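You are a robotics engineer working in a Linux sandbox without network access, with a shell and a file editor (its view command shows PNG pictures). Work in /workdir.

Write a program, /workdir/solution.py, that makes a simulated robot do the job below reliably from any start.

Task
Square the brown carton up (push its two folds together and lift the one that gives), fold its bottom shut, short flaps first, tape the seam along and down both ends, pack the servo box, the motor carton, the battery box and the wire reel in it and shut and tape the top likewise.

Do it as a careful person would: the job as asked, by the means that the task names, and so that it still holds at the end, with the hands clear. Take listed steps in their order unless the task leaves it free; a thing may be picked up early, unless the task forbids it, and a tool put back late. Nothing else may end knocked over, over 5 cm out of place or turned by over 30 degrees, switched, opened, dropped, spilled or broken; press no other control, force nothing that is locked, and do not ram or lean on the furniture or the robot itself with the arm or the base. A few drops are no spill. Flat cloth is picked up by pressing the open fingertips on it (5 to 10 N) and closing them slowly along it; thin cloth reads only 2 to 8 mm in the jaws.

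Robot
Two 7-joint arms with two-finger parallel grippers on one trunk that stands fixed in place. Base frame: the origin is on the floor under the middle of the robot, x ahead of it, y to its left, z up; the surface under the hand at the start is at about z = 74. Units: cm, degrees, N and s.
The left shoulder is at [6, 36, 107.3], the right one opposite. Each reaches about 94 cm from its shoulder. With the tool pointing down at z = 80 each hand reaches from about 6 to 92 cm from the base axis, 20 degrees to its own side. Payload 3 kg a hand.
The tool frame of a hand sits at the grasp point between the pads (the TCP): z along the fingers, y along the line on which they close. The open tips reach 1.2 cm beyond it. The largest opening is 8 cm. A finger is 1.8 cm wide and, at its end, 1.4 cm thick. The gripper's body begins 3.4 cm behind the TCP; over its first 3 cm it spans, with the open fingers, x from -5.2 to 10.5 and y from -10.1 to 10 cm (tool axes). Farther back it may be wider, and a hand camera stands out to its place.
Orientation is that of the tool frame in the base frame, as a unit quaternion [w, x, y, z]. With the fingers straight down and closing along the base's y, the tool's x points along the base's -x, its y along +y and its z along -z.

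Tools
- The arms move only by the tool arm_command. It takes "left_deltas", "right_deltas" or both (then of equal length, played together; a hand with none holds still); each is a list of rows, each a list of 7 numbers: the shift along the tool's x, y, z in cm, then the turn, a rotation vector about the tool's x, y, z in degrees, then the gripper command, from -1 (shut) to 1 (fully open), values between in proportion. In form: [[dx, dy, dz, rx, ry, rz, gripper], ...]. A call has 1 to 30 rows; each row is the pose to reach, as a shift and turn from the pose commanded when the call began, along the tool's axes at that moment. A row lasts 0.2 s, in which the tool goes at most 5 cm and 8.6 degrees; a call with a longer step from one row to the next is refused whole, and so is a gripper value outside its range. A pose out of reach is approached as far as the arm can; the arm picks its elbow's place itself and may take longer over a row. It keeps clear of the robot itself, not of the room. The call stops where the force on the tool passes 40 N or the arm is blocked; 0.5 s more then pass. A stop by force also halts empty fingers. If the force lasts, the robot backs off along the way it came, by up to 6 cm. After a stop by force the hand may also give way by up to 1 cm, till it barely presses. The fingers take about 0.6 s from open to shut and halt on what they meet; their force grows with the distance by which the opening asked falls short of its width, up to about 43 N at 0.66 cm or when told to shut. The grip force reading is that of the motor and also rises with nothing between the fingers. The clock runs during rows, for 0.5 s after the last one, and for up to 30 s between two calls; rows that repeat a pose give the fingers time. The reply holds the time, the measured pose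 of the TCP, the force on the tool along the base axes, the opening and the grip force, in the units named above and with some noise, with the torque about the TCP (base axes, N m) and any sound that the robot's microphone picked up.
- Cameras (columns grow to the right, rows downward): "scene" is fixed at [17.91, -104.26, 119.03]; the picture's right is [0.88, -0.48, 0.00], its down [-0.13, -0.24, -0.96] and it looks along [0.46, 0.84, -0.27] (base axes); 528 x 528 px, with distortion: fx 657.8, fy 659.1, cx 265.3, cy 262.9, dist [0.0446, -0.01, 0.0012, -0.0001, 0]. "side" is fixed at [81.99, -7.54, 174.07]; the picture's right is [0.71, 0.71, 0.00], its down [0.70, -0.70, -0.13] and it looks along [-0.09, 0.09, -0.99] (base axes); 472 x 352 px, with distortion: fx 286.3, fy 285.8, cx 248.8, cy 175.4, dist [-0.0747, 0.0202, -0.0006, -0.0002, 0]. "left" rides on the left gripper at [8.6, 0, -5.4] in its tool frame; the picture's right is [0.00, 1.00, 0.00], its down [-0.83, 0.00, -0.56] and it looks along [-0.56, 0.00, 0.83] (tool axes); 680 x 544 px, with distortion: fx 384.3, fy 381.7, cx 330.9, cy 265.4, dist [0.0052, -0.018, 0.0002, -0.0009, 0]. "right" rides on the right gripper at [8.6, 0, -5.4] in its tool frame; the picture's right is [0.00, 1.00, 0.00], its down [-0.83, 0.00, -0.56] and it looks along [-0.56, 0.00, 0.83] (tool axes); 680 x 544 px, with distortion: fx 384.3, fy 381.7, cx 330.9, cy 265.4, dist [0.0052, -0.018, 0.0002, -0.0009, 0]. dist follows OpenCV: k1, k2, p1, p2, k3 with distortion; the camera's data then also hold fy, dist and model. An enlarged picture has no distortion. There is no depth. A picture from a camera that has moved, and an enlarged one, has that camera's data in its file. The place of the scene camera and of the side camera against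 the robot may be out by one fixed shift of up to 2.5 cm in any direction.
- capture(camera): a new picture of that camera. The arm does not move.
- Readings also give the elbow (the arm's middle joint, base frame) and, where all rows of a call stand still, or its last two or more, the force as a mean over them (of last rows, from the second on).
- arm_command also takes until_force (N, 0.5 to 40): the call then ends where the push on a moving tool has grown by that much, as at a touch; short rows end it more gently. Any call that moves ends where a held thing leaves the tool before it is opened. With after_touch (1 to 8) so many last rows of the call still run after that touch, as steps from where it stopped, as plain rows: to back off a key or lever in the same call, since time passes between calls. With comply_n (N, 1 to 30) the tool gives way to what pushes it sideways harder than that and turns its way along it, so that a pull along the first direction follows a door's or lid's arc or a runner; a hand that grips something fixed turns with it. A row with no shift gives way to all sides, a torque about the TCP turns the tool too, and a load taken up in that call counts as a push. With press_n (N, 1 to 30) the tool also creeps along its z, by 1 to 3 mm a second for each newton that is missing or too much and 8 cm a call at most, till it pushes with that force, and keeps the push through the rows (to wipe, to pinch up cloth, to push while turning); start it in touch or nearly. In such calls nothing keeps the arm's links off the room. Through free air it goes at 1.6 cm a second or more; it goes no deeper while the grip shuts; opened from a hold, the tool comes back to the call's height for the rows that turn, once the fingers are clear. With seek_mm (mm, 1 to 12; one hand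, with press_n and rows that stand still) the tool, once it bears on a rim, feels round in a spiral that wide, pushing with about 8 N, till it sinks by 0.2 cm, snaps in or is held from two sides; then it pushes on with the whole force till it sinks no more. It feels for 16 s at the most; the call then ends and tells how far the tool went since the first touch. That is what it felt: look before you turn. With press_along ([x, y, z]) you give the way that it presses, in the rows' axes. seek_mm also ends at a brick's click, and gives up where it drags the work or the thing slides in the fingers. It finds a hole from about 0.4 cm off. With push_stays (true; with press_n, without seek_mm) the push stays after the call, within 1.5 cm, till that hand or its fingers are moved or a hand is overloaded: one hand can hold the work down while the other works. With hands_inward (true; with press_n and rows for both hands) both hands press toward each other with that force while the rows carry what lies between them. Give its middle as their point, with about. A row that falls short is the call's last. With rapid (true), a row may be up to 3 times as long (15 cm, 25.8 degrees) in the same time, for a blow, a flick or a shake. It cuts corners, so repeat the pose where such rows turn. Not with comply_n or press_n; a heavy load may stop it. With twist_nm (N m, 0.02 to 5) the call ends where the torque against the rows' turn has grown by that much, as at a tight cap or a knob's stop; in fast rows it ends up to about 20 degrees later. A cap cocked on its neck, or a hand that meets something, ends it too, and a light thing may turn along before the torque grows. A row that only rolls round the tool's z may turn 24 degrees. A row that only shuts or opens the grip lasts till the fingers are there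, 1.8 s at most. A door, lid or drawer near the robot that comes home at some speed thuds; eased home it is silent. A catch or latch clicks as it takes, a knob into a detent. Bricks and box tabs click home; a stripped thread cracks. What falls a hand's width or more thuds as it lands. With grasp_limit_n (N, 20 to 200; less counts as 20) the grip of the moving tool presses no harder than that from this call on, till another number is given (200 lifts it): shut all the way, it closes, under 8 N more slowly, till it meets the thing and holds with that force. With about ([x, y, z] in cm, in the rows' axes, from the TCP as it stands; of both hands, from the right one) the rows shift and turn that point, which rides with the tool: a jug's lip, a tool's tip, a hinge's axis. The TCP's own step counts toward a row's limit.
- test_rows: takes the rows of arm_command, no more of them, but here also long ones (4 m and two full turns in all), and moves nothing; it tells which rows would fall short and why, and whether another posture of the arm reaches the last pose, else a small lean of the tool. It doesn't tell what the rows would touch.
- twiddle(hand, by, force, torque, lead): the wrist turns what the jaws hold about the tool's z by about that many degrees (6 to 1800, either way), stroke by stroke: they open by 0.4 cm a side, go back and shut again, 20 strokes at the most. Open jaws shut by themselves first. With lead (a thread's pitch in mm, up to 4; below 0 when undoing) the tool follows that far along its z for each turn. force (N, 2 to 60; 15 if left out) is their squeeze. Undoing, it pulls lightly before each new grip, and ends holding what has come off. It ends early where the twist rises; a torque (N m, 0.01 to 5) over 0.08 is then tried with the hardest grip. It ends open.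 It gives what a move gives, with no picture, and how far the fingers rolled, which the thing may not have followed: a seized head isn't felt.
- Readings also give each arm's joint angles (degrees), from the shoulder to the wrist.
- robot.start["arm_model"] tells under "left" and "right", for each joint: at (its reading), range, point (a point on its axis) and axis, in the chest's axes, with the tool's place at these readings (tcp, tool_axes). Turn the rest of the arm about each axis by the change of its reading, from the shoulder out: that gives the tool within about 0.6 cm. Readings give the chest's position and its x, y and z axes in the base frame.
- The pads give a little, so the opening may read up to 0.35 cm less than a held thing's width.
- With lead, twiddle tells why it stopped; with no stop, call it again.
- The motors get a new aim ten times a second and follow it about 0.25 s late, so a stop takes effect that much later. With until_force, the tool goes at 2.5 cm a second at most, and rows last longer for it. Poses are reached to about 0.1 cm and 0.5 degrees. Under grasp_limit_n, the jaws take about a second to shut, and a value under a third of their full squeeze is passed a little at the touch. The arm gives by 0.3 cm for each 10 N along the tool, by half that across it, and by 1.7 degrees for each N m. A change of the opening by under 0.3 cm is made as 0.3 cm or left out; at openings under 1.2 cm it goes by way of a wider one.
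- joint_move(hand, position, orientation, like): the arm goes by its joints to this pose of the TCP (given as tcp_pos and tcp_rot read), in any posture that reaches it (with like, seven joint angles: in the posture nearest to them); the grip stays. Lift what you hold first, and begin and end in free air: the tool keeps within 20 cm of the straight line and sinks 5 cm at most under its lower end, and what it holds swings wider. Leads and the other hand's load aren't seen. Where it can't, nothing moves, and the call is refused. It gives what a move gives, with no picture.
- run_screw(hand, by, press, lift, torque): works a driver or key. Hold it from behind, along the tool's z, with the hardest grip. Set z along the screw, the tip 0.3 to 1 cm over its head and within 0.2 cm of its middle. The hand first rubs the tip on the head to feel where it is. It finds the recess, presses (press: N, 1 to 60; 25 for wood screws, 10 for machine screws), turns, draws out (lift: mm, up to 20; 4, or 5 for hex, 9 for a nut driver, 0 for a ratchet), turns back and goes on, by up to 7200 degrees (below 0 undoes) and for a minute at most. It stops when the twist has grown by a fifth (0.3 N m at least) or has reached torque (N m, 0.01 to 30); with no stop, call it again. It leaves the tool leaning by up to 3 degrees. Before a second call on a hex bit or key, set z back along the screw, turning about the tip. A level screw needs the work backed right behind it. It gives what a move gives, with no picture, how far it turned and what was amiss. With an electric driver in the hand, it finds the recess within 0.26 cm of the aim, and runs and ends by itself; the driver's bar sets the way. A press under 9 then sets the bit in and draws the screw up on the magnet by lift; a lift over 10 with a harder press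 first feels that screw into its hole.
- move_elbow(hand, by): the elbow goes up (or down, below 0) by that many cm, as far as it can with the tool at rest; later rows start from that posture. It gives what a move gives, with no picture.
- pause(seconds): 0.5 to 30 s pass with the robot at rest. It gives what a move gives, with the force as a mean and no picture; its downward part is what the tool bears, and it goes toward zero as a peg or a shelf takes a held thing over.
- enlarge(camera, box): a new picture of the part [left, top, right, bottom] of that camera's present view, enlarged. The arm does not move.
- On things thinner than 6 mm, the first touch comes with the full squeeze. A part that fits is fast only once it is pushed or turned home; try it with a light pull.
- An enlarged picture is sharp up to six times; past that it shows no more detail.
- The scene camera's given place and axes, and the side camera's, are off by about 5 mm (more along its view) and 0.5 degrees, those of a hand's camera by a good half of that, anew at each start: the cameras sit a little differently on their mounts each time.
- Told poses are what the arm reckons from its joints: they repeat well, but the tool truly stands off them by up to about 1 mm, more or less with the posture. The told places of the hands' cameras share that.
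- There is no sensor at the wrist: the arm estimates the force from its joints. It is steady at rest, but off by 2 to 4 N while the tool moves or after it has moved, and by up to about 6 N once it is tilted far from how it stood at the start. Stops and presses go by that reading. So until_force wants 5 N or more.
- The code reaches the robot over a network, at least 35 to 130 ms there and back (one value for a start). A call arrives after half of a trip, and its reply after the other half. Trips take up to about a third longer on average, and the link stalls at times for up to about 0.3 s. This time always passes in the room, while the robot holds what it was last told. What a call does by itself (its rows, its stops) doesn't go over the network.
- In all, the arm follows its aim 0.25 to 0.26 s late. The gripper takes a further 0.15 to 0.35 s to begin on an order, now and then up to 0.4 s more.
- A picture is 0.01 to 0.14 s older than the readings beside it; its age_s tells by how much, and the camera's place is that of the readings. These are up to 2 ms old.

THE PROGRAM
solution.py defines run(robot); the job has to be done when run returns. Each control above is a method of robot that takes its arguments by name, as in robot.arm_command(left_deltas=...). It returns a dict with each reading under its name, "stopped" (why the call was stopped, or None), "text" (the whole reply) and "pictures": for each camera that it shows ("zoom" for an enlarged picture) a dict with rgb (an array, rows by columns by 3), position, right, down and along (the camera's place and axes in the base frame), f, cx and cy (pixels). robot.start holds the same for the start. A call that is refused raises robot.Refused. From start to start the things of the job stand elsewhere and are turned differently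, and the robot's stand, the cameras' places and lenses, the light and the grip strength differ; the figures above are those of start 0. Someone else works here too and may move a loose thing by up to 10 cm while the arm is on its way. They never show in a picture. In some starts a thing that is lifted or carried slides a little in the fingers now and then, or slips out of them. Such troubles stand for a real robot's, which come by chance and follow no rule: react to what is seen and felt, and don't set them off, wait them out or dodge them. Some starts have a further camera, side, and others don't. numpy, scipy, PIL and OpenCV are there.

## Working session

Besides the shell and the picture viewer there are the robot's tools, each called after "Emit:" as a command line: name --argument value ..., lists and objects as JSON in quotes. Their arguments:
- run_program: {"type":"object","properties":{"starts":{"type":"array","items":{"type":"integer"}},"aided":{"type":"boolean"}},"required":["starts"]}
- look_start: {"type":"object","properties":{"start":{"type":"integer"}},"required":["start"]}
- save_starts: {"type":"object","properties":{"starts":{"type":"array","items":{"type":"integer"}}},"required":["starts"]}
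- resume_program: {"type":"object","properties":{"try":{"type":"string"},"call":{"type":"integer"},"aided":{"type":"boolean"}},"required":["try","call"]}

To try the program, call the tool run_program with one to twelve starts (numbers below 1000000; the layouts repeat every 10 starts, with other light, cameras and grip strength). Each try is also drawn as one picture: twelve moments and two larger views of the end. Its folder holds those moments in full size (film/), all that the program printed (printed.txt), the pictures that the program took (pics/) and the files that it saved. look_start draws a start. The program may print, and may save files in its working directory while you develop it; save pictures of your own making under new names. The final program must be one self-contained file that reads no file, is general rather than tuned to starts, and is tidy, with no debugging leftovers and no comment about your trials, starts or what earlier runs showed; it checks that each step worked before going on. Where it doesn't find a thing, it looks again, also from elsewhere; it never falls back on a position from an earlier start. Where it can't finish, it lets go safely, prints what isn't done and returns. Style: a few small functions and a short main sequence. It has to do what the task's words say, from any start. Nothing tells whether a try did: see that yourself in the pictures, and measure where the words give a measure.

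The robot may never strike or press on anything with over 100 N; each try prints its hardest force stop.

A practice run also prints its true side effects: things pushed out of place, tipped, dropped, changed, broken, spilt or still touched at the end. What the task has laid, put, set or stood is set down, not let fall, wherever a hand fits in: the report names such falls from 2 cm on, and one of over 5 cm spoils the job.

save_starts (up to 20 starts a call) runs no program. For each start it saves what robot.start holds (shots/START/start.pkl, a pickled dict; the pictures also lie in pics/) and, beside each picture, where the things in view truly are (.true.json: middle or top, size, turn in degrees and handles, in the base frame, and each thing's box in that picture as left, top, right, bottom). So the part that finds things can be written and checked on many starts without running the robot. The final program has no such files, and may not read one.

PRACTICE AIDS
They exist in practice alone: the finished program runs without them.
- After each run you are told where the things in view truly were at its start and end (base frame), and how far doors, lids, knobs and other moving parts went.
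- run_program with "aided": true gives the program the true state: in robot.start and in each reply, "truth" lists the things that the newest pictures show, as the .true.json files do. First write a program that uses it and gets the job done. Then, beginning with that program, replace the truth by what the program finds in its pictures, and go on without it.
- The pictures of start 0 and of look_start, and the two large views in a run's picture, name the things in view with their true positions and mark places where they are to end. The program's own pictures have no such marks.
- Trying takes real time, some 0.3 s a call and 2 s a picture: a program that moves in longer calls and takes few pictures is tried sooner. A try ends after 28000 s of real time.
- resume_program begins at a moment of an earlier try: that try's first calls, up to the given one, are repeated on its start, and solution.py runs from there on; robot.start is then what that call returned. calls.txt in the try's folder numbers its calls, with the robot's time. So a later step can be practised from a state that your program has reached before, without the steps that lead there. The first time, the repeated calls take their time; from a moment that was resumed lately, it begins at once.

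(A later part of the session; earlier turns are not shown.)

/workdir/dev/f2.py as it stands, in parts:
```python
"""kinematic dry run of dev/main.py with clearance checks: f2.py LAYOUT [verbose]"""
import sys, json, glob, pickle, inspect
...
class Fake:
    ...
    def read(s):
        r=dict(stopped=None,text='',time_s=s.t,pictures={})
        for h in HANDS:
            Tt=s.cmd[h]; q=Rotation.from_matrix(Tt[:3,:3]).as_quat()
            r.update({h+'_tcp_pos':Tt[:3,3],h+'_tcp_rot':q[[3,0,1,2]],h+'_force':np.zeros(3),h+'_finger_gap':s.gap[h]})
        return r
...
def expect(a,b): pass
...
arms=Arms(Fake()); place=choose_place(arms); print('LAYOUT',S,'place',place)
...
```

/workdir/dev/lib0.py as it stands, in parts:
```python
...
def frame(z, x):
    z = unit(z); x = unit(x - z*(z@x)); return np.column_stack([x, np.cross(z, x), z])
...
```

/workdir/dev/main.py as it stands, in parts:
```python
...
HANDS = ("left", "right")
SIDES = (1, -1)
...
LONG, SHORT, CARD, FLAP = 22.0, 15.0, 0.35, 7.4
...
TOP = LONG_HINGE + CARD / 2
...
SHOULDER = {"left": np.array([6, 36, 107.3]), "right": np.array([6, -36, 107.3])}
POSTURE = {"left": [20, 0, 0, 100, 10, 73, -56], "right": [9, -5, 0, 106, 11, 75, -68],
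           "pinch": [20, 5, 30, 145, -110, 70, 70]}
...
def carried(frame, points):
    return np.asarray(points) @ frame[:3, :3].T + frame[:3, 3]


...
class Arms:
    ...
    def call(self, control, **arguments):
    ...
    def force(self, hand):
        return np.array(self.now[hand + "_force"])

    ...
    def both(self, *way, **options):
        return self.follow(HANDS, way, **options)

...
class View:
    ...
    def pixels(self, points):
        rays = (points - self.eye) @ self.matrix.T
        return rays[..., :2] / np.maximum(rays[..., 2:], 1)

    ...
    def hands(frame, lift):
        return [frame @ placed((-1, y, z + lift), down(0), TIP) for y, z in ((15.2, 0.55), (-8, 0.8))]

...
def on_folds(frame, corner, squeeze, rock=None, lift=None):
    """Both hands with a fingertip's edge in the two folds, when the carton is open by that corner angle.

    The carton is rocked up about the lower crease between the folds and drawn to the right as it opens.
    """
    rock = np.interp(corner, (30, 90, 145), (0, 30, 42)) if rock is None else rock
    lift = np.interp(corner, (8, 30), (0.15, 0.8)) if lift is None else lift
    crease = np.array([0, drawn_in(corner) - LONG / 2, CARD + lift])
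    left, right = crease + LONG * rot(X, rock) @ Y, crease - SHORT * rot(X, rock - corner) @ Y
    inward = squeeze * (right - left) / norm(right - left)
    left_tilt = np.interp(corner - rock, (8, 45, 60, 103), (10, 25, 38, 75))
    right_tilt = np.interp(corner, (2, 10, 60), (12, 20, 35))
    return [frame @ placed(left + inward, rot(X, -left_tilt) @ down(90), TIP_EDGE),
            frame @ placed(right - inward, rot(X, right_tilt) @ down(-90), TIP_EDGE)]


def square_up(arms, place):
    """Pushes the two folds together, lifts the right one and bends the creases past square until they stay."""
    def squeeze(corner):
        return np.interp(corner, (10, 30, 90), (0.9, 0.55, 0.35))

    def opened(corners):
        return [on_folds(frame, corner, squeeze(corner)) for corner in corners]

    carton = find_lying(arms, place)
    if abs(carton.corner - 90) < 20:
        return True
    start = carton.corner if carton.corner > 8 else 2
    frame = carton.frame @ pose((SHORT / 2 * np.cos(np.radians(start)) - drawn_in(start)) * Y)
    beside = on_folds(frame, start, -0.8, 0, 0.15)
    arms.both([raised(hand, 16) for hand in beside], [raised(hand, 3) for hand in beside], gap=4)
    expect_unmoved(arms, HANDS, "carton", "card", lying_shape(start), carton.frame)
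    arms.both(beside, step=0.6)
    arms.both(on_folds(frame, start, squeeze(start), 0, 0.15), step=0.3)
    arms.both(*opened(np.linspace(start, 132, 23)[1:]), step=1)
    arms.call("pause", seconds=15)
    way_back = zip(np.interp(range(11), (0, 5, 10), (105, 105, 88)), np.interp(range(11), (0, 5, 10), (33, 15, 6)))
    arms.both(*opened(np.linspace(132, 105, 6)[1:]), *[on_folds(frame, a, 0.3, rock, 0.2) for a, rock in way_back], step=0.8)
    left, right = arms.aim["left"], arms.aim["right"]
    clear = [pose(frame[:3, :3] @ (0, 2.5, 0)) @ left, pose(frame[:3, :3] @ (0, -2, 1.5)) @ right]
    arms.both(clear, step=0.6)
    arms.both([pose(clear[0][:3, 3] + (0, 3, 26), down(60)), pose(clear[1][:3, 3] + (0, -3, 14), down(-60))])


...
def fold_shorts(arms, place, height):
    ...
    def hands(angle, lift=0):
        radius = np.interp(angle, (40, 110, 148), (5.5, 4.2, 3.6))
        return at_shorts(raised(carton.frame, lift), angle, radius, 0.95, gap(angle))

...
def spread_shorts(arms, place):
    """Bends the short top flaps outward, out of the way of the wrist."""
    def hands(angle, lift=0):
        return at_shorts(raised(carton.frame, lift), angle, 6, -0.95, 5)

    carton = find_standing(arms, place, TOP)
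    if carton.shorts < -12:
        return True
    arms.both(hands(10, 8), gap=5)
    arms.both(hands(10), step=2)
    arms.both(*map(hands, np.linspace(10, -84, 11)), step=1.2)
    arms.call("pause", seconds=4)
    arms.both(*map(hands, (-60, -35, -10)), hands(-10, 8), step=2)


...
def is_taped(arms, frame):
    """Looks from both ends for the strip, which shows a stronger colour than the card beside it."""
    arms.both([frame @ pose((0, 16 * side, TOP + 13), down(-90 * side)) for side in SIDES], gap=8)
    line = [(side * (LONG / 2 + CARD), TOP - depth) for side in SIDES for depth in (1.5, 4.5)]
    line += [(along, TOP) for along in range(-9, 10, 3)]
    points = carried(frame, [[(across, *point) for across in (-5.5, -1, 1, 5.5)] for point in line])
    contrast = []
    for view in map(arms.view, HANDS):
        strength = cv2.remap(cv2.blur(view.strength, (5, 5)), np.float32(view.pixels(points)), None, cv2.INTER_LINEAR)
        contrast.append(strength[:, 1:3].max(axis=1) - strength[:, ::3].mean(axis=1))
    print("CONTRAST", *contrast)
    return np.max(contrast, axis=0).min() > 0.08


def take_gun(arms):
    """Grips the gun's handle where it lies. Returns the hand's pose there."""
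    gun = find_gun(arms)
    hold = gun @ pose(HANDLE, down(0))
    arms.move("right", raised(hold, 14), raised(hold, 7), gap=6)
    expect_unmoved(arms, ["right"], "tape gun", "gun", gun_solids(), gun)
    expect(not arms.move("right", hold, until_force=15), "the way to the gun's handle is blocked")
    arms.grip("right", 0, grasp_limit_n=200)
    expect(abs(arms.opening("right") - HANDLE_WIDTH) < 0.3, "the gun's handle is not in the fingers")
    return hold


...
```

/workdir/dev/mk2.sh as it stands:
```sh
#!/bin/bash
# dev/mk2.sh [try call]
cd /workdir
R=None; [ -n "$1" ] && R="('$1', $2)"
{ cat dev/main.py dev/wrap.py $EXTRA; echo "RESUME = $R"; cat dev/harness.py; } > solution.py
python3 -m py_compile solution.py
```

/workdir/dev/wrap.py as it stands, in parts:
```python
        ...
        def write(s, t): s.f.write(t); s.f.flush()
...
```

```bash
cd /workdir && grep -h CONTRAST runs/045*/detail.txt; cat runs/046_start32/printed.txt | head -20; cat runs/046_start36/printed.txt | head -20
```

```text
CONTRAST [0.56 0.55 0.57 0.58 0.56 0.58 0.58 0.57 0.54 0.51 0.45] [0.49 0.5  0.17 0.16 0.46 0.46 0.5  0.48 0.5  0.5  0.49]
CONTRAST [0.55 0.53 0.55 0.57 0.55 0.57 0.57 0.56 0.53 0.5  0.45] [0.48 0.48 0.17 0.16 0.43 0.44 0.47 0.47 0.48 0.48 0.48]
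CONTRAST [0.56 0.53 0.56 0.6  0.56 0.58 0.58 0.56 0.54 0.5  0.44] [0.47 0.47 0.15 0.15 0.43 0.45 0.48 0.48 0.49 0.48 0.47]
(12, 0.46)  16/ 17/13.7 |  15/ 15/14.2 |  15/ -0/ 2.0 |  15/ 18/ 2.0 |  15/ 18/13.1 |  16/ 17/14.0 |  16/ 15/14.6
(8, 0.34)  16/ 16/13.7 |  15/ 16/14.2 |  16/ -0/ 2.0 |  17/ 17/12.9 |  16/ 16/13.4 |  15/ 16/13.7 |  16/ -2/ 2.0
(6, 0.28)  15/ 15/13.4 |  15/ 14/13.8 |  16/  0/ 2.0 |  17/ 20/ 2.0 |  18/ 17/13.7 |  17/ 16/14.0 |  16/ 16/14.6
(10, 0.56)  15/ 15/13.2 |  15/ 16/14.2 |  16/  0/ 2.0 |  16/ 20/ 2.0 |  17/ 18/13.2 |  16/ 17/13.9 |  16/ -1/ 2.0
(12, 0.46)  17/ 18/13.6 |  17/ 16/14.3 |  17/  2/ 2.0 |  16/ 16/12.7 |  17/ 18/13.3 |  17/ 18/14.0 |  18/  1/ 2.0
(8, 0.34)    stop      |  17/ 17/14.0 |  17/  1/ 2.0 |  18/ 20/ 2.0 |  18/ 19/13.2 |  19/ 19/13.9 |  19/ 19/14.5
(6, 0.28)  18/ 19/13.7 |  17/ 18/14.0 |  18/ 16/14.6 |  18/ 22/ 2.0 |  18/ 19/13.1 |  18/ 18/13.8 |  18/ 18/14.6
(10, 0.56)  17/ 17/13.7 |   8/ 10/ 2.1 |   7/  2/ 2.0 |  19/ 21/13.1 |  19/ 18/13.3 |  15/ 17/13.9 |  17/  0/ 2.0
```

```bash
cd /workdir && cp dev/main.py dev/main045.py && python3 - <<'EOF'
s=open('dev/main.py').read()
def rep(a,b):
    global s
    assert s.count(a)==1,(a,s.count(a)); s=s.replace(a,b)
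rep('"left": [20, 0, 0, 100, 10, 73, -56]','"left": [52, 0, -32, 100, 10, 73, -56]')
rep('np.interp(corner, (8, 30), (0.15, 0.8))','np.interp(corner, (8, 30), (0.1, 0.8))')
rep('start = carton.corner if carton.corner > 8 else 2\n','start = carton.corner if carton.corner > 8 else 1.25\n')
rep('beside = on_folds(frame, start, -0.8, 0, 0.15)','beside = on_folds(frame, start, -0.8, 0, 0.1)')
rep('''    arms.both(on_folds(frame, start, squeeze(start), 0, 0.15), step=0.3)
    arms.both(*opened(np.linspace(start, 132, 23)[1:]), step=1)
''','''    arms.both(on_folds(frame, start, squeeze(start), 0, 0.1), step=0.3)
    corners = np.linspace(start, 132, 23)
    arms.both(*opened(corners[1:3]), step=1)
    expect((arms.force("left") - arms.force("right")) @ frame[:3, 1] > 8, "the fingers have slipped off the folds")
    arms.both(*opened(corners[3:]), step=1)
''')
rep('radius = np.interp(angle, (40, 110, 148), (5.5, 4.2, 3.6))','radius = np.interp(angle, (-50, -15, 40, 110, 148), (7.5, 5.5, 5.5, 4.2, 3.6))')
rep('''np.linspace(10, -84, 11)), step=1.2)
    arms.call("pause", seconds=4)
    arms.both(*map(hands, (-60, -35, -10)), hands(-10, 8), step=2)''','''np.linspace(10, -64, 9)), step=1.2)
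    arms.call("pause", seconds=4)
    arms.both(*map(hands, (-45, -25, -5)), hands(-5, 8), step=2)''')
a=s.index('    line = [(side * (LONG / 2 + CARD), TOP - depth)'); b=s.index('def take_gun')
s=s[:a]+'''    line = [(LONG / 2 + CARD, TOP - depth) for depth in (4.5, 1.5)] + [(along, TOP) for along in (9, 6, 3, 0)]
    contrast = []
    for view, side in zip(map(arms.view, HANDS), SIDES):
        points = carried(frame, [[(across, side * along, z) for across in (-5.5, -1, 1, 5.5)] for along, z in line])
        strength = cv2.remap(cv2.blur(view.strength, (5, 5)), np.float32(view.pixels(points)), None, cv2.INTER_LINEAR)
        contrast.append(strength[:, 1:3].max(axis=1) - strength[:, ::3].mean(axis=1))
    print("CONTRAST", *contrast)
    return np.min(contrast) > 0.08


'''+s[b:]
open('dev/main.py','w').write(s)
EOF
for L in 0 4 6 8 9; do python3 dev/f2.py $L | grep -v "r roll 0.[57]\|r ELBOW"; done; dev/mk2.sh
```

```text
LAYOUT 0 place [ 64.5 -14.8  74. ]
    square_up:478 r handle 0.5 5;
    square_up:479 r handle 0.5 5;
    square_up:486 l table 1.1 49;
    square_up:489 l table 1.1 45;
    stand_up:502 l ELBOW -39.7 ;
    rest:311 l ELBOW -39.2 ;
    fold_longs:591 arms 1.6 ;
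    fold_longs:593 arms 2.5 ;
    spread_shorts:562 arms 2.9 ;
    rest:311 arms 2.8 ;
    fold_longs:591 arms 2.9 ;
    fold_longs:591 arms 1.6 ;
    fold_longs:593 arms 2.5 ;
time 559
LAYOUT 4 place [64.5 -1.4 74. ]
    bring:437 arms 3.0 ;
    square_up:478 r roll 0.4 10; r handle 1.0 49;
    square_up:481 r roll 1.0 10;
    square_up:486 l table 1.1 49;
    square_up:489 l table 1.1 45;
    stand_up:502 l ELBOW -39.3 ;
    rest:311 l ELBOW -39.2 ;
    fold_longs:591 arms 1.6 ;
    fold_longs:593 arms 2.5 ;
    spread_shorts:562 arms 2.9 ;
    rest:311 arms 2.7 ;
    fold_longs:591 arms 2.9 ;
    fold_longs:591 arms 1.6 ;
    fold_longs:593 arms 2.5 ;
time 554
LAYOUT 6 place [64.5 -6.  74. ]
    bring:437 arms 3.0 ;
    square_up:486 l table 1.1 49;
    square_up:489 l table 1.1 45;
    stand_up:502 l ELBOW -39.5 ;
    rest:311 l ELBOW -39.1 ;
    fold_longs:591 arms 1.6 ;
    fold_longs:593 arms 2.5 ;
    spread_shorts:562 arms 2.9 ;
    rest:311 arms 2.8 ;
    fold_longs:591 arms 2.9 ;
    fold_longs:591 arms 1.6 ;
    fold_longs:593 arms 2.5 ;
time 553
LAYOUT 8 place [64.5 -9.6 74. ]
    square_up:478 r handle 0.8 49;
    square_up:479 r handle 0.8 49;
    square_up:486 l table 1.1 49;
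    square_up:489 l table 1.1 45;
    stand_up:502 l ELBOW -39.5 ;
    rest:311 l ELBOW -39.2 ;
    fold_longs:591 arms 1.6 ;
    fold_longs:593 arms 2.5 ;
    spread_shorts:562 arms 2.9 ;
    rest:311 arms 2.8 ;
    fold_longs:591 arms 2.9 ;
    fold_longs:591 arms 1.6 ;
    fold_longs:593 arms 2.5 ;
time 558
LAYOUT 9 place [64.5 -6.  74. ]
    square_up:486 l table 1.1 49;
    square_up:489 l table 1.1 45;
    stand_up:502 l ELBOW -39.5 ;
    rest:311 l ELBOW -39.1 ;
    fold_longs:591 arms 1.6 ;
    fold_longs:593 arms 2.5 ;
    spread_shorts:562 arms 2.9 ;
    rest:311 arms 2.8 ;
    fold_longs:591 arms 2.9 ;
    fold_longs:591 arms 1.6 ;
    fold_longs:593 arms 2.5 ;
time 558
```

Emit:
run_program --starts '[40,42,46,48,49]' --aided true

```text
start 40: the program ran to its end; ended at 772 s after 465 calls; force stops 0; side effects: none; picture: runs/047_start40/film.png
truly, at the start (base frame, cm): brown carton middle [75.6, -4.7, 74.2], turned -91.0 degrees; servo box middle [78.6, 14.7, 76.1], turned -175.0 degrees; brown carton inside top [71.1, -4.7, 81.8], turned -91.0 degrees; motor carton middle [69.8, 14.8, 75.9], turned -93.0 degrees; battery box middle [78.4, 25.4, 76.0], turned 176.0 degrees; wire reel middle [69.4, 25.4, 76.0], turned -179.0 degrees; brown carton back bottom flap middle [66.4, -19.6, 75.1], turned to 0.0 degrees (shut 90.0, open 0.0); spares tray middle [74.1, 20.1, 74.6], turned -179.0 degrees; brown carton right bottom flap middle [66.8, -23.1, 74.4], turned to -0.0 degrees (shut 90.0, open 0.0); brown carton front bottom flap middle [66.7, -4.6, 74.2], turned to 0.0 degrees (shut 90.0, open 0.0); brown carton left bottom flap middle [67.1, -1.1, 74.8], turned to 0.0 degrees (shut 90.0, open 0.0); brown carton back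 wall middle [75.3, -19.7, 75.1], turned to 178.0 degrees (shut 90.0, open 0.0); brown carton right wall middle [75.3, -23.2, 74.4], turned to 2.0 degrees (shut 90.0, open 0.0); brown carton left wall middle [75.6, -1.2, 74.8], turned to 2.0 degrees (shut 90.0, open 0.0); brown carton back top flap middle [84.2, -19.9, 75.1], turned to 0.0 degrees (shut 90.0, open 0.0)
truly, at the end (base frame, cm): brown carton middle [67.2, -7.4, 79.2], turned -21.0 degrees; servo box middle [66.0, -10.9, 76.0], turned -110.0 degrees; motor carton middle [63.2, -17.9, 75.8], turned 69.0 degrees; battery box middle [63.2, -18.0, 78.9], turned 69.0 degrees; wire reel middle [65.9, -11.1, 79.3], turned 169.0 degrees; brown carton left top flap middle [57.6, -12.0, 83.9], turned to 90.0 degrees (shut 90.0, open 0.0); brown carton right top flap middle [71.4, -17.2, 83.9], turned to 90.0 degrees (shut 90.0, open 0.0); brown carton left wall middle [54.0, -10.7, 79.2], turned to 89.9 degrees (shut 90.0, open 0.0); brown carton right wall middle [74.9, -18.6, 79.2], turned to 89.9 degrees (shut 90.0, open 0.0); brown carton front top flap middle [65.8, -11.0, 84.3], turned to 90.3 degrees (shut 90.0, open 0.0); brown carton back top flap middle [63.1, -18.3, 84.3], turned to 90.2 degrees (shut 90.0, open 0.0); brown carton left bottom flap middle [57.6, -12.0, 74.5], turned to 89.7 degrees (shut 90.0, open 0.0); brown carton back wall middle [61.7, -21.8, 79.2], turned to 90.1 degrees (shut 90.0, open 0.0); brown carton front bottom flap middle [65.8, -11.0, 74.2], turned to 90.0 degrees (shut 90.0, open 0.0); brown carton back bottom flap middle [63.1, -18.3, 74.2], turned to 90.0 degrees (shut 90.0, open 0.0); red tape gun middle [76.9, -40.9, 76.9], turned -14.0 degrees
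truly, parts that move: brown carton back bottom flap turns from 90 (shut) to 0 (open) degrees: 0 at the start, -2.4 to 90.3 on the way, 90 at the end; brown carton right bottom flap turns from 90 (shut) to 0 (open) degrees: -0 at the start, -0 to 152.9 on the way, 89.7 at the end; brown carton front bottom flap turns from 90 (shut) to 0 (open) degrees: 0 at the start, 0 to 90.3 on the way, 90 at the end; brown carton left bottom flap turns from 90 (shut) to 0 (open) degrees: 0 at the start, 0 to 141.9 on the way, 89.7 at the end; brown carton back wall turns from 90 (shut) to 0 (open) degrees: 178 at the start, 45 to 178 on the way, 90.1 at the end; brown carton right wall turns from 90 (shut) to 0 (open) degrees: 2 at the start, 2 to 135 on the way, 89.9 at the end; brown carton left wall turns from 90 (shut) to 0 (open) degrees: 2 at the start, 2 to 135 on the way, 89.9 at the end; brown carton back top flap turns from 90 (shut) to 0 (open) degrees: 0 at the start, -114.5 to 90.3 on the way, 90.2 at the end
spread the short top flaps: a pose is out of reach
spread the short top flaps: a pose is out of reach
pack the servo box: the way to the servo box is blocked
Done: the carton is packed and taped.

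start 42: the program ran to its end; ended at 680 s after 415 calls; force stops 0; side effects: none; picture: runs/047_start42/film.png
truly, at the start (base frame, cm): brown carton middle [74.2, 1.3, 74.2], turned -103.0 degrees; servo box middle [72.0, 25.0, 76.1], turned 99.0 degrees; brown carton inside top [69.9, 2.3, 81.8], turned -103.0 degrees; motor carton middle [71.5, 33.8, 75.9], turned -179.0 degrees; battery box middle [82.6, 25.9, 76.0], turned 90.0 degrees; wire reel middle [82.1, 34.9, 76.0], turned 95.0 degrees; brown carton right bottom flap middle [61.8, -14.8, 74.4], turned to -0.0 degrees (shut 90.0, open 0.0); brown carton back bottom flap middle [62.2, -11.3, 75.1], turned to 0.0 degrees (shut 90.0, open 0.0); brown carton back wall middle [70.9, -13.3, 75.1], turned to 178.0 degrees (shut 90.0, open 0.0); brown carton back top flap middle [79.6, -15.3, 75.1], turned to 0.0 degrees (shut 90.0, open 0.0); brown carton front bottom flap middle [65.6, 3.3, 74.2], turned to 0.0 degrees (shut 90.0, open 0.0); red tape gun middle [74.7, -38.1, 76.9], turned 7.0 degrees; brown carton left bottom flap middle [66.8, 6.6, 74.8], turned to 0.0 degrees (shut 90.0, open 0.0); brown carton left wall middle [75.0, 4.7, 74.8], turned to 2.0 degrees (shut 90.0, open 0.0); brown carton front top flap middle [82.9, -0.7, 74.2], turned to 0.0 degrees (shut 90.0, open 0.0); brown carton left top flap middle [83.3, 2.8, 74.8], turned to 0.0 degrees (shut 90.0, open 0.0)
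truly, at the end (base frame, cm): brown carton middle [66.6, 1.2, 79.2], turned -20.0 degrees; servo box middle [65.2, -2.2, 76.0], turned 70.0 degrees; brown carton inside top [64.0, -6.0, 74.8], turned -20.0 degrees; motor carton middle [62.6, -9.5, 75.8], turned -110.0 degrees; battery box middle [62.6, -9.5, 78.9], turned -109.0 degrees; wire reel middle [65.2, -2.2, 79.3], turned 76.0 degrees; brown carton right top flap middle [70.9, -8.5, 83.9], turned to 90.0 degrees (shut 90.0, open 0.0); brown carton left top flap middle [57.0, -3.6, 83.9], turned to 90.0 degrees (shut 90.0, open 0.0); brown carton right wall middle [74.5, -9.8, 79.2], turned to 89.9 degrees (shut 90.0, open 0.0); brown carton left wall middle [53.4, -2.3, 79.2], turned to 89.9 degrees (shut 90.0, open 0.0); brown carton back top flap middle [62.7, -9.7, 84.3], turned to 90.2 degrees (shut 90.0, open 0.0); brown carton front top flap middle [65.3, -2.4, 84.3], turned to 90.3 degrees (shut 90.0, open 0.0); brown carton left bottom flap middle [57.0, -3.6, 74.5], turned to 89.7 degrees (shut 90.0, open 0.0); brown carton back wall middle [61.4, -13.3, 79.2], turned to 90.1 degrees (shut 90.0, open 0.0); brown carton back bottom flap middle [62.7, -9.7, 74.2], turned to 90.0 degrees (shut 90.0, open 0.0); brown carton front bottom flap middle [65.3, -2.4, 74.2], turned to 90.0 degrees (shut 90.0, open 0.0)
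truly, parts that move: brown carton right bottom flap turns from 90 (shut) to 0 (open) degrees: -0 at the start, -0 to 151.1 on the way, 89.7 at the end; brown carton back bottom flap turns from 90 (shut) to 0 (open) degrees: 0 at the start, -2.2 to 90.3 on the way, 90 at the end; brown carton back wall turns from 90 (shut) to 0 (open) degrees: 178 at the start, 45 to 178 on the way, 90.1 at the end; brown carton back top flap turns from 90 (shut) to 0 (open) degrees: 0 at the start, -115.9 to 90.3 on the way, 90.2 at the end; brown carton front bottom flap turns from 90 (shut) to 0 (open) degrees: 0 at the start, 0 to 90.3 on the way, 90 at the end; brown carton left bottom flap turns from 90 (shut) to 0 (open) degrees: 0 at the start, 0 to 145.5 on the way, 89.7 at the end; brown carton left wall turns from 90 (shut) to 0 (open) degrees: 2 at the start, 2 to 135 on the way, 89.9 at the end; brown carton front top flap turns from 90 (shut) to 0 (open) degrees: 0 at the start, -114.6 to 90.3 on the way, 90.3 at the end
Done: the carton is packed and taped.

start 46: the program ran to its end; ended at 955 s after 630 calls; force stops 0; side effects: none; picture: runs/047_start46/film.png
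truly, at the start (base frame, cm): brown carton middle [73.4, 0.3, 74.2], turned -110.0 degrees; servo box middle [75.9, 36.7, 76.1], turned -9.0 degrees; brown carton inside top [69.2, 1.9, 81.8], turned -110.0 degrees; motor carton middle [84.4, 34.5, 75.9], turned 73.0 degrees; battery box middle [73.6, 26.2, 76.0], turned -18.0 degrees; wire reel middle [82.3, 24.1, 76.0], turned -13.0 degrees; brown carton right bottom flap middle [59.0, -14.1, 74.4], turned to -0.0 degrees (shut 90.0, open 0.0); brown carton back bottom flap middle [59.8, -10.7, 75.1], turned to 0.0 degrees (shut 90.0, open 0.0); brown carton right wall middle [67.0, -17.1, 74.4], turned to 2.0 degrees (shut 90.0, open 0.0); brown carton back wall middle [68.2, -13.8, 75.1], turned to 178.0 degrees (shut 90.0, open 0.0); brown carton front bottom flap middle [65.0, 3.4, 74.2], turned to 0.0 degrees (shut 90.0, open 0.0); brown carton back top flap middle [76.5, -16.8, 75.1], turned to 0.0 degrees (shut 90.0, open 0.0); brown carton left bottom flap middle [66.6, 6.5, 74.8], turned to 0.0 degrees (shut 90.0, open 0.0); brown carton left wall middle [74.6, 3.6, 74.8], turned to 2.0 degrees (shut 90.0, open 0.0); brown carton front top flap middle [81.7, -2.8, 74.2], turned to 0.0 degrees (shut 90.0, open 0.0); brown carton left top flap middle [82.5, 0.7, 74.8], turned to 0.0 degrees (shut 90.0, open 0.0)
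truly, at the end (base frame, cm): brown carton middle [67.3, 1.1, 79.2], turned -22.0 degrees; servo box middle [66.1, -2.5, 76.0], turned -112.0 degrees; brown carton inside top [64.5, -6.1, 74.8], turned -22.0 degrees; motor carton middle [63.3, -9.4, 75.8], turned -112.0 degrees; battery box middle [63.5, -9.1, 78.9], turned 68.0 degrees; wire reel middle [66.0, -2.7, 79.3], turned -27.0 degrees; brown carton back top flap middle [63.2, -9.7, 84.3], turned to 90.0 degrees (shut 90.0, open 0.0); brown carton back wall middle [61.8, -13.3, 79.2], turned to 90.7 degrees (shut 90.0, open 0.0); brown carton right top flap middle [71.4, -8.8, 83.9], turned to 90.0 degrees (shut 90.0, open 0.0); brown carton left top flap middle [57.7, -3.4, 83.9], turned to 90.0 degrees (shut 90.0, open 0.0); brown carton front top flap middle [65.9, -2.5, 84.3], turned to 90.3 degrees (shut 90.0, open 0.0)
truly, parts that move: brown carton right bottom flap turns from 90 (shut) to 0 (open) degrees: -0 at the start, -0 to 147.6 on the way, 89.7 at the end; brown carton back bottom flap turns from 90 (shut) to 0 (open) degrees: 0 at the start, -2.2 to 90.3 on the way, 90 at the end; brown carton right wall turns from 90 (shut) to 0 (open) degrees: 2 at the start, 2 to 135 on the way, 89.3 at the end; brown carton back wall turns from 90 (shut) to 0 (open) degrees: 178 at the start, 45 to 178 on the way, 90.7 at the end; brown carton front bottom flap turns from 90 (shut) to 0 (open) degrees: 0 at the start, 0 to 90.3 on the way, 90 at the end; brown carton back top flap turns from 90 (shut) to 0 (open) degrees: 0 at the start, -115.1 to 90.3 on the way, 90 at the end; brown carton left bottom flap turns from 90 (shut) to 0 (open) degrees: 0 at the start, 0 to 148 on the way, 89.7 at the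 end; brown carton left wall turns from 90 (shut) to 0 (open) degrees: 2 at the start, 2 to 135 on the way, 89.3 at the end
tape the bottom: stopped in row 5 (right hand): the held thing left the tool; the commanded pose is now the measured one
pack the servo box: the way to the servo box is blocked
tape the top: stopped in row 6 (left hand): the arm was blocked (forearm on something outside); the commanded pose is now the measured one
tape the top: stopped in row 24 (right hand): the held thing left the tool; the commanded pose is now the measured one
tape the top: the tape gun is not found
tape the top: the tape gun is not found
tape the top: the tape gun is not found
Not done: tape the top

start 48: the program ran to its end; ended at 726 s after 435 calls; force stops 0; side effects: none; picture: runs/047_start48/film.png
truly, at the start (base frame, cm): brown carton middle [73.4, -0.6, 74.2], turned -100.0 degrees; servo box middle [83.5, 19.9, 76.1], turned -179.0 degrees; brown carton inside top [69.0, 0.2, 81.8], turned -100.0 degrees; motor carton middle [74.8, 20.7, 75.9], turned -97.0 degrees; battery box middle [84.1, 30.6, 76.0], turned 172.0 degrees; wire reel middle [75.1, 31.3, 76.0], turned 177.0 degrees; brown carton back bottom flap middle [62.1, -13.8, 75.1], turned to 0.0 degrees (shut 90.0, open 0.0); brown carton right bottom flap middle [61.8, -17.3, 74.4], turned to -0.0 degrees (shut 90.0, open 0.0); brown carton back wall middle [70.8, -15.3, 75.1], turned to 178.0 degrees (shut 90.0, open 0.0); brown carton right wall middle [70.2, -18.8, 74.4], turned to 2.0 degrees (shut 90.0, open 0.0); brown carton left bottom flap middle [65.7, 4.4, 74.8], turned to 0.0 degrees (shut 90.0, open 0.0); brown carton front bottom flap middle [64.7,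 1.0, 74.2], turned to 0.0 degrees (shut 90.0, open 0.0); spares tray middle [79.4, 25.7, 74.6], turned 177.0 degrees; brown carton back top flap middle [79.5, -16.9, 75.1], turned to 0.0 degrees (shut 90.0, open 0.0); brown carton left wall middle [74.0, 2.9, 74.8], turned to 2.0 degrees (shut 90.0, open 0.0); brown carton right top flap middle [78.5, -20.3, 74.4], turned to -0.0 degrees (shut 90.0, open 0.0)
truly, at the end (base frame, cm): brown carton middle [67.0, -3.2, 79.2], turned -22.0 degrees; servo box middle [65.6, -6.4, 76.0], turned -111.0 degrees; brown carton inside top [64.1, -10.3, 74.8], turned -22.0 degrees; motor carton middle [62.9, -13.6, 75.8], turned 68.0 degrees; battery box middle [62.9, -13.5, 78.9], turned 68.0 degrees; wire reel middle [65.7, -6.7, 79.3], turned 159.0 degrees; brown carton right top flap middle [71.0, -13.1, 83.9], turned to 90.0 degrees (shut 90.0, open 0.0); brown carton left top flap middle [57.3, -7.6, 83.9], turned to 90.0 degrees (shut 90.0, open 0.0); brown carton right wall middle [74.5, -14.5, 79.2], turned to 89.5 degrees (shut 90.0, open 0.0); brown carton left wall middle [53.8, -6.2, 79.2], turned to 89.5 degrees (shut 90.0, open 0.0); brown carton back top flap middle [62.8, -13.9, 84.3], turned to 90.2 degrees (shut 90.0, open 0.0); brown carton front top flap middle [65.5, -6.7, 84.3], turned to 90.3 degrees (shut 90.0, open 0.0); brown carton left bottom flap middle [57.3, -7.6, 74.5], turned to 89.7 degrees (shut 90.0, open 0.0); brown carton back wall middle [61.4, -17.5, 79.2], turned to 90.5 degrees (shut 90.0, open 0.0); brown carton back bottom flap middle [62.8, -13.9, 74.2], turned to 90.0 degrees (shut 90.0, open 0.0); brown carton front bottom flap middle [65.5, -6.7, 74.2], turned to 90.0 degrees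 (shut 90.0, open 0.0)
truly, parts that move: brown carton back bottom flap turns from 90 (shut) to 0 (open) degrees: 0 at the start, -2.3 to 90.3 on the way, 90 at the end; brown carton right bottom flap turns from 90 (shut) to 0 (open) degrees: -0 at the start, -0 to 151.3 on the way, 89.7 at the end; brown carton back wall turns from 90 (shut) to 0 (open) degrees: 178 at the start, 45 to 178 on the way, 90.5 at the end; brown carton right wall turns from 90 (shut) to 0 (open) degrees: 2 at the start, 2 to 135 on the way, 89.5 at the end; brown carton left bottom flap turns from 90 (shut) to 0 (open) degrees: 0 at the start, 0 to 144 on the way, 89.7 at the end; brown carton front bottom flap turns from 90 (shut) to 0 (open) degrees: 0 at the start, 0 to 90.3 on the way, 90 at the end; brown carton back top flap turns from 90 (shut) to 0 (open) degrees: 0 at the start, -114.9 to 90.3 on the way, 90.2 at the end; brown carton left wall turns from 90 (shut) to 0 (open) degrees: 2 at the start, 2 to 135 on the way, 89.5 at the end
pack the wire reel: the wire reel has been moved
Done: the carton is packed and taped.

start 49: the program ran to its end; ended at 1001 s after 615 calls; force stops 0; side effects: none; picture: runs/047_start49/film.png
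truly, at the start (base frame, cm): brown carton middle [68.7, -10.2, 74.2], turned -73.0 degrees; servo box middle [79.0, 24.1, 76.1], turned -174.0 degrees; brown carton inside top [64.5, -11.5, 81.8], turned -73.0 degrees; motor carton middle [70.2, 24.0, 75.9], turned -92.0 degrees; battery box middle [78.5, 34.7, 76.0], turned 177.0 degrees; wire reel middle [69.5, 34.6, 76.0], turned -178.0 degrees; spares tray middle [74.4, 29.4, 74.6], turned -178.0 degrees; brown carton back bottom flap middle [64.7, -27.2, 75.1], turned to 0.0 degrees (shut 90.0, open 0.0); brown carton back wall middle [73.1, -24.5, 75.1], turned to 178.0 degrees (shut 90.0, open 0.0); brown carton front bottom flap middle [60.2, -12.8, 74.2], turned to 0.0 degrees (shut 90.0, open 0.0); brown carton left bottom flap middle [59.6, -9.4, 74.8], turned to 0.0 degrees (shut 90.0, open 0.0); brown carton right bottom flap middle [66.1, -30.4, 74.4], turned to -0.0 degrees (shut 90.0, open 0.0); brown carton left wall middle [67.7, -6.9, 74.8], turned to 2.0 degrees (shut 90.0, open 0.0); brown carton back top flap middle [81.6, -21.9, 75.1], turned to 0.0 degrees (shut 90.0, open 0.0); brown carton front top flap middle [77.2, -7.6, 74.2], turned to 0.0 degrees (shut 90.0, open 0.0); brown carton left top flap middle [75.8, -4.4, 74.8], turned to 0.0 degrees (shut 90.0, open 0.0)
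truly, at the end (base frame, cm): brown carton middle [65.8, 2.4, 79.2], turned -21.0 degrees; servo box middle [64.1, -0.7, 76.0], turned -112.0 degrees; brown carton inside top [63.0, -4.7, 74.8], turned -21.0 degrees; motor carton middle [61.3, -8.0, 75.8], turned 68.0 degrees; battery box middle [61.1, -8.3, 78.9], turned 69.0 degrees; wire reel middle [64.0, -1.2, 79.3], turned 162.0 degrees; brown carton right top flap middle [69.9, -7.4, 83.9], turned to 90.0 degrees (shut 90.0, open 0.0); brown carton left top flap middle [56.1, -2.0, 83.9], turned to 90.0 degrees (shut 90.0, open 0.0); brown carton right wall middle [73.4, -8.8, 79.2], turned to 89.5 degrees (shut 90.0, open 0.0); brown carton left wall middle [52.6, -0.7, 79.2], turned to 89.5 degrees (shut 90.0, open 0.0); brown carton back top flap middle [61.6, -8.3, 84.3], turned to 90.2 degrees (shut 90.0, open 0.0); brown carton front top flap middle [64.4, -1.1, 84.3], turned to 90.3 degrees (shut 90.0, open 0.0); brown carton left bottom flap middle [56.1, -2.0, 74.5], turned to 89.7 degrees (shut 90.0, open 0.0); brown carton back wall middle [60.2, -11.9, 79.2], turned to 90.5 degrees (shut 90.0, open 0.0); brown carton back bottom flap middle [61.6, -8.3, 74.2], turned to 90.0 degrees (shut 90.0, open 0.0); brown carton front bottom flap middle [64.4, -1.1, 74.2], turned to 90.0 degrees (shut 90.0, open 0.0)
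truly, parts that move: brown carton back bottom flap turns from 90 (shut) to 0 (open) degrees: 0 at the start, -2.3 to 90.3 on the way, 90 at the end; brown carton back wall turns from 90 (shut) to 0 (open) degrees: 178 at the start, 45 to 178 on the way, 90.5 at the end; brown carton front bottom flap turns from 90 (shut) to 0 (open) degrees: 0 at the start, 0 to 90.3 on the way, 90 at the end; brown carton left bottom flap turns from 90 (shut) to 0 (open) degrees: 0 at the start, 0 to 144 on the way, 89.7 at the end; brown carton right bottom flap turns from 90 (shut) to 0 (open) degrees: -0 at the start, -0 to 151.9 on the way, 89.7 at the end; brown carton left wall turns from 90 (shut) to 0 (open) degrees: 2 at the start, 2 to 135 on the way, 89.5 at the end; brown carton back top flap turns from 90 (shut) to 0 (open) degrees: 0 at the start, -114.8 to 90.3 on the way, 90.2 at the end; brown carton front top flap turns from 90 (shut) to 0 (open) degrees: 0 at the start, -114.7 to 90.3 on the way, 90.3 at the end
square the carton up: stopped in row 20 (left hand): the arm was blocked (forearm on something outside); the commanded pose is now the measured one
tape the bottom: the gun does not sit in the fingers
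tape the bottom: the gun does not sit in the fingers
tape the bottom: the gun does not sit in the fingers
pack the battery box: stopped in row 17 (left hand): the arm was blocked; the commanded pose is now the measured one
tape the top: stopped in row 5 (left hand): the arm was blocked (forearm on something outside); the commanded pose is now the measured one
Done: the carton is packed and taped.
```

```bash
cd /workdir; grep -n -B4 -A3 "^[a-z].*: " runs/047_start40/detail.txt | cut -c1-260
```

```text
189-== spread the short top flaps
190-  fit34 card [ 64.54 -14.84  69.42  90.11  -0.55 -69.16 -68.26] overlap 0.972 (0.9s)
191-  #206 t356 spread_shorts:562  l[53.4 -9.5 99.8] F[1 1 0] g5.0 r[ 76.2 -19.2  98.3] F[0 0 1] g5.0 TEXT: ['left hand out of reach, approached as far as the arm can: row 8 (row 8: the arm would meet the other arm; short by 2.0 cm and 3.0 degrees)']
192-  #207 t359 spread_shorts:563  l[53.2 -9.9 95.1] F[1 0 1] g5.0 r[ 76.2 -19.2  93.2] F[ 0  0 -1] g5.0 TEXT: ['left hand out of reach, approached as far as the arm can: row 3 (row 3: the arm would meet the other arm; short by 1.1 cm and 0.0 degrees)']
193:spread the short top flaps: a pose is out of reach
194-  #208 t360 withdraw:801  l[53.2 -9.9 95.1] F[1 0 1] g7.0
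195-  #209 t362 withdraw:802  l[ 53.2 -10.   97.2] F[1 0 0] g7.0 TEXT: ['left hand out of reach, approached as far as the arm can: row 3 (row 3: the arm would meet the other arm; short by 1.8 cm and 0.0 degrees)']
196-  #210 t364 withdraw:804 joint_move l[ 55.9  30.  116. ] F[-1  1  0] g7.0
--
202-  #216 t376 rest:313 joint_move r[ 59.8 -32.4 121.3] F[1 1 1] g7.99
203-  fit35 card [ 64.58 -14.77  69.35  90.31  -0.56 -68.98 -69.39] overlap 0.972 (0.6s)
204-  #220 t380 spread_shorts:562  l[53.4 -9.5 99.7] F[0 0 1] g5.0 r[ 76.2 -19.2  98.2] F[0 1 0] g5.0 TEXT: ['left hand out of reach, approached as far as the arm can: row 8 (row 8: the arm would meet the other arm; short by 1.9 cm and 3.0 degrees)']
205-  #221 t382 spread_shorts:563  l[ 53.2 -10.   95. ] F[0 0 0] g5.0 r[ 76.1 -19.2  93.3] F[ 1  0 -1] g5.0 TEXT: ['left hand out of reach, approached as far as the arm can: row 3 (row 3: the arm would meet the other arm; short by 1.1 cm and 0.0 degrees)']
206:spread the short top flaps: a pose is out of reach
207-  #222 t384 withdraw:801  l[ 53.2 -10.   95. ] F[0 0 0] g7.0
208-  #223 t385 withdraw:802  l[53.2 -9.9 97.2] F[1 0 1] g7.0 TEXT: ['left hand out of reach, approached as far as the arm can: row 2 (row 2: the arm would meet the other arm; short by 1.7 cm and 0.0 degrees)']
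209-  #224 t387 withdraw:804 joint_move l[ 56.  30. 116.] F[0 0 0] g7.0
--
232-   ERR servo box [ 0.01 -0.05  0.  ] yaw -0.0
233-  #253 t433 take_part:753  l[78.6 14.8 82.6] F[ 0  0 -1] g6.6
234-  fit41 blue [-0.67  0.79] overlap 0.958 (0.0s)
235-  #255 t436 take_part:755  l[78.6 14.8 79.2] F[0 0 1] g6.6 stopped=stopped in row 2 (left hand): the force on the tool changed by as much as was asked; the commanded pose now lies on the row's line, as far along as the tool got
236:pack the servo box: the way to the servo box is blocked
237-  #256 t437 withdraw:801  l[78.6 14.8 79.3] F[1 0 0] g7.99
238-  #257 t441 withdraw:802  l[ 78.1  14.8 110. ] F[1 1 1] g7.99
239-  #258 t444 withdraw:804 joint_move l[ 56.  30. 116.] F[ 1  1 -1] g7.99
```

```bash
cd /workdir && grep -n -B9 -A3 "^tape.*: " runs/047_start46/detail.txt | cut -c1-260 | head -90
```

```text
102-  fit24 gun [ 84.31 -39.34 -17.47] overlap 0.948 (0.1s)
103-   ERR tape gun [0.21 0.03 0.  ] yaw -0.5
104-  #115 t193 take_gun:706  r[ 80.3 -40.   83.8] F[ 0  0 -1] g5.98
105-  fit25 gun [-0.42  0.05] overlap 0.921 (0.1s)
106-  #117 t197 take_gun:708  r[ 80.3 -40.   76.9] F[0 0 1] g5.98
107-  #118 t198 take_gun:709  r[ 80.3 -40.   76.9] F[0 1 1] g2.21 G24
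108-  fit26 gun [ 1.63 -0.16 -1.4 ] overlap 0.944 (0.1s)
109-   HELD red tape gun true [-3.42  1.81 -0.03] seen [-1.97  1.85 -0.24] guess [-3.6   1.85 -0.  ] tilt 0
110-  #121 t200 tape:721  r[ 79.1 -40.1  85.5] F[0 0 0] g0.0 G19 stopped=stopped in row 5 (right hand): the held thing left the tool; the commanded pose is now the measured one TEXT: ['stopped in row 5 (right hand): the held thing left the tool; the commanded 
111:tape the bottom: stopped in row 5 (right hand): the held thing left the tool; the commanded pose is now the measured one
112-  #122 t201 withdraw:801  l[ 59.8  11.6 121.3] F[ 0 -1  0] g7.99
113-  #123 t202 withdraw:802  l[ 59.7  12.  123.3] F[0 0 1] g7.99
114-  #124 t204 withdraw:804 joint_move l[ 56.  30. 116.] F[ 1  0 -1] g7.99
--
417-  #444 t692 lay_tape:682  r[40.   3.7 91.6] F[-7  6 -5] g2.21 G24 heard=rip
418-  #445 t695 lay_tape:683  r[45.4  1.6 96.4] F[-5  7 -6] g2.24 G24 heard=snap
419-  #446 t697 lay_tape:684  r[41.2  3.2 96.2] F[-3  3 -6] g2.24 G24
420-  #447 t700 lay_tape:685  l[71.3 11.1 95.6] F[-1  0 -1] g6.02 stopped=stopped in row 6 (left hand): the arm was blocked (forearm on something outside); the commanded pose is now the measured one TEXT: ['the left forearm leant on something, up to 47 N']
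421-  #448 t706 tape:729  r[ 72.6 -39.9  95.9] F[-1  1 -6] g2.18 G24
422-  #449 t708 tape:729  r[ 78.1 -40.8  79.8] F[ 0  2 -6] g2.21 G24
423-  #450 t710 tape:730  r[ 78.1 -40.7  76.9] F[0 0 1] g2.21 G24
424-  #451 t712 tape:731  r[ 78.  -40.7  76.9] F[-1  0 -2] g5.98
425-  #452 t714 tape:732  r[ 78.  -40.7  91.8] F[ 2  0 -2] g5.98
426:tape the top: stopped in row 6 (left hand): the arm was blocked (forearm on something outside); the commanded pose is now the measured one
427-  #453 t715 withdraw:801  l[71.3 11.1 95.6] F[ 1  0 -1] g7.99
428-  #454 t717 withdraw:802  l[ 71.7  12.3 110. ] F[-1  1 -1] g7.99
429-  #455 t720 withdraw:804 joint_move l[ 56.  30. 116.] F[0 0 0] g7.99
--
477-  #503 t796 lay_tape:682  r[40.2  3.8 91.5] F[-8  6 -4] g2.21 G24 heard=rip
478-  #504 t800 lay_tape:683  r[45.6  1.6 96.4] F[-5  4 -7] g2.24 G24 heard=snap
479-  #505 t802 lay_tape:684  r[41.3  3.3 96.2] F[-2  4 -6] g2.24 G24
480-  #506 t803 lay_tape:685  l[71.9 12.6 96.1] F[-1 -2 -1] g6.02
481-  #507 t805 lay_tape:686  r[ 48.2   0.5 102.5] F[-1  4 -7] g2.18 G24
482-  fit89 gun [ 1.67 -0.13 -1.4 ] overlap 0.925 (0.1s)
483-   MOVED red tape gun [ 86.  -14.7 100.8] -> [50.6 -0.4 99.5] -21.0 90
484-   HELD red tape gun true [-3.6   1.66  0.07] seen [-1.93  1.85 -0.22] guess [-3.6   1.85 -0.  ] tilt 90
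485-  #510 t810 tape:729  r[ 69.6 -39.4 100. ] F[-3  2 -4] g0.0 G18 stopped=stopped in row 24 (right hand): the held thing left the tool; the commanded pose is now the measured one heard=thud TEXT: ['stopped in row 24 (right hand): the held thing left the tool
486:tape the top: stopped in row 24 (right hand): the held thing left the tool; the commanded pose is now the measured one
487-  #511 t811 withdraw:801  l[71.9 12.7 96.1] F[-1 -1  0] g7.99
488-  #512 t814 withdraw:802  l[ 72.3  13.9 109.9] F[-1 -2 -2] g7.99
489-  #513 t816 withdraw:804 joint_move l[ 56.  30. 116.] F[-1  1  0] g7.99
--
512-  fit98 gun [ 86.56 -20.77  71.3 ] overlap 0.365 (0.1s)
513-  #539 t847 find_thing:365  r[ 72.8 -18.7 114.1] F[1 0 1] g7.99
514-  fit99 gun [  83.14  -41.28 -108.58] overlap 0.708 (0.2s)
515-  #541 t850 find_thing:365  r[ 82.8 -36.9 101.1] F[ 0 -1 -2] g7.99
516-  fit100 gun [ 86.56 -20.78  71.16] overlap 0.363 (0.1s)
517-  #543 t852 find_thing:365  r[ 82.5 -17.6 101. ] F[ 0  0 -3] g7.99
518-  fit101 gun [  83.53  -40.88 -107.74] overlap 0.909 (0.1s)
519-  #545 t854 find_thing:365  r[ 82.7 -36.7 101.2] F[0 0 1] g7.99
520-  fit102 gun [ 86.46 -20.73  71.36] overlap 0.364 (0.2s)
521:tape the top: the tape gun is not found
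522-  #547 t855 withdraw:801  l[ 59.8  11.6 121.3] F[-1 -1  0] g7.99
523-  #548 t856 withdraw:802  l[ 59.7  12.  123.2] F[-2  1 -1] g7.99
524-  #549 t858 withdraw:804 joint_move l[ 56.  30. 116.] F[-2  0  1] g7.99
--
547-  fit111 gun [ 86.55 -20.7   71.36] overlap 0.366 (0.1s)
548-  #575 t890 find_thing:365  r[ 73.  -18.7 114.1] F[2 0 0] g7.99
549-  fit112 gun [  83.16  -41.43 -108.62] overlap 0.689 (0.1s)
550-  #577 t892 find_thing:365  r[ 82.7 -37.1 101.1] F[0 0 0] g7.99
551-  fit113 gun [ 86.61 -20.65  71.73] overlap 0.364 (0.1s)
552-  #579 t894 find_thing:365  r[ 82.4 -17.4 100.8] F[ 1  1 -2] g7.99
553-  fit114 gun [  83.49  -41.   -107.64] overlap 0.902 (0.1s)
554-  #581 t896 find_thing:365  r[ 83.  -36.6 101.1] F[1 3 2] g7.99
555-  fit115 gun [ 86.56 -20.58  71.53] overlap 0.366 (0.1s)
556:tape the top: the tape gun is not found
557-  #583 t897 withdraw:801  l[ 59.8  11.6 121.3] F[-1  0  0] g7.99
558-  #584 t898 withdraw:802  l[ 59.7  12.  123.2] F[-1  0 -1] g7.99
559-  #585 t899 withdraw:804 joint_move l[ 56.  30. 116.] F[-1  1  0] g7.99
--
582-  fit124 gun [ 86.56 -20.77  71.03] overlap 0.365 (0.1s)
583-  #611 t934 find_thing:365  r[ 72.9 -18.8 114.1] F[ 1 -1 -1] g7.99
584-  fit125 gun [  83.12  -41.51 -108.57] overlap 0.687 (0.2s)
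585-  #613 t936 find_thing:365  r[ 82.7 -37.1 101.2] F[ 2  0 -1] g7.99
586-  fit126 gun [ 86.5  -20.7   71.61] overlap 0.362 (0.2s)
587-  #615 t938 find_thing:365  r[ 82.4 -17.4 101. ] F[ 1 -1 -2] g7.99
588-  fit127 gun [  83.48  -40.9  -107.56] overlap 0.905 (0.2s)
589-  #617 t941 find_thing:365  r[ 82.9 -36.5 101.2] F[1 2 0] g7.99
590-  fit128 gun [ 86.6  -20.78  70.97] overlap 0.365 (0.1s)
591:tape the top: the tape gun is not found
592-  #619 t942 withdraw:801  l[ 59.8  11.6 121.3] F[ 0 -1 -1] g7.99
593-  #620 t943 withdraw:802  l[ 59.6  12.1 123.2] F[ 0  0 -1] g7.99
594-  #621 t944 withdraw:804 joint_move l[ 56.  30. 116.] F[-2  1  0] g7.99
```

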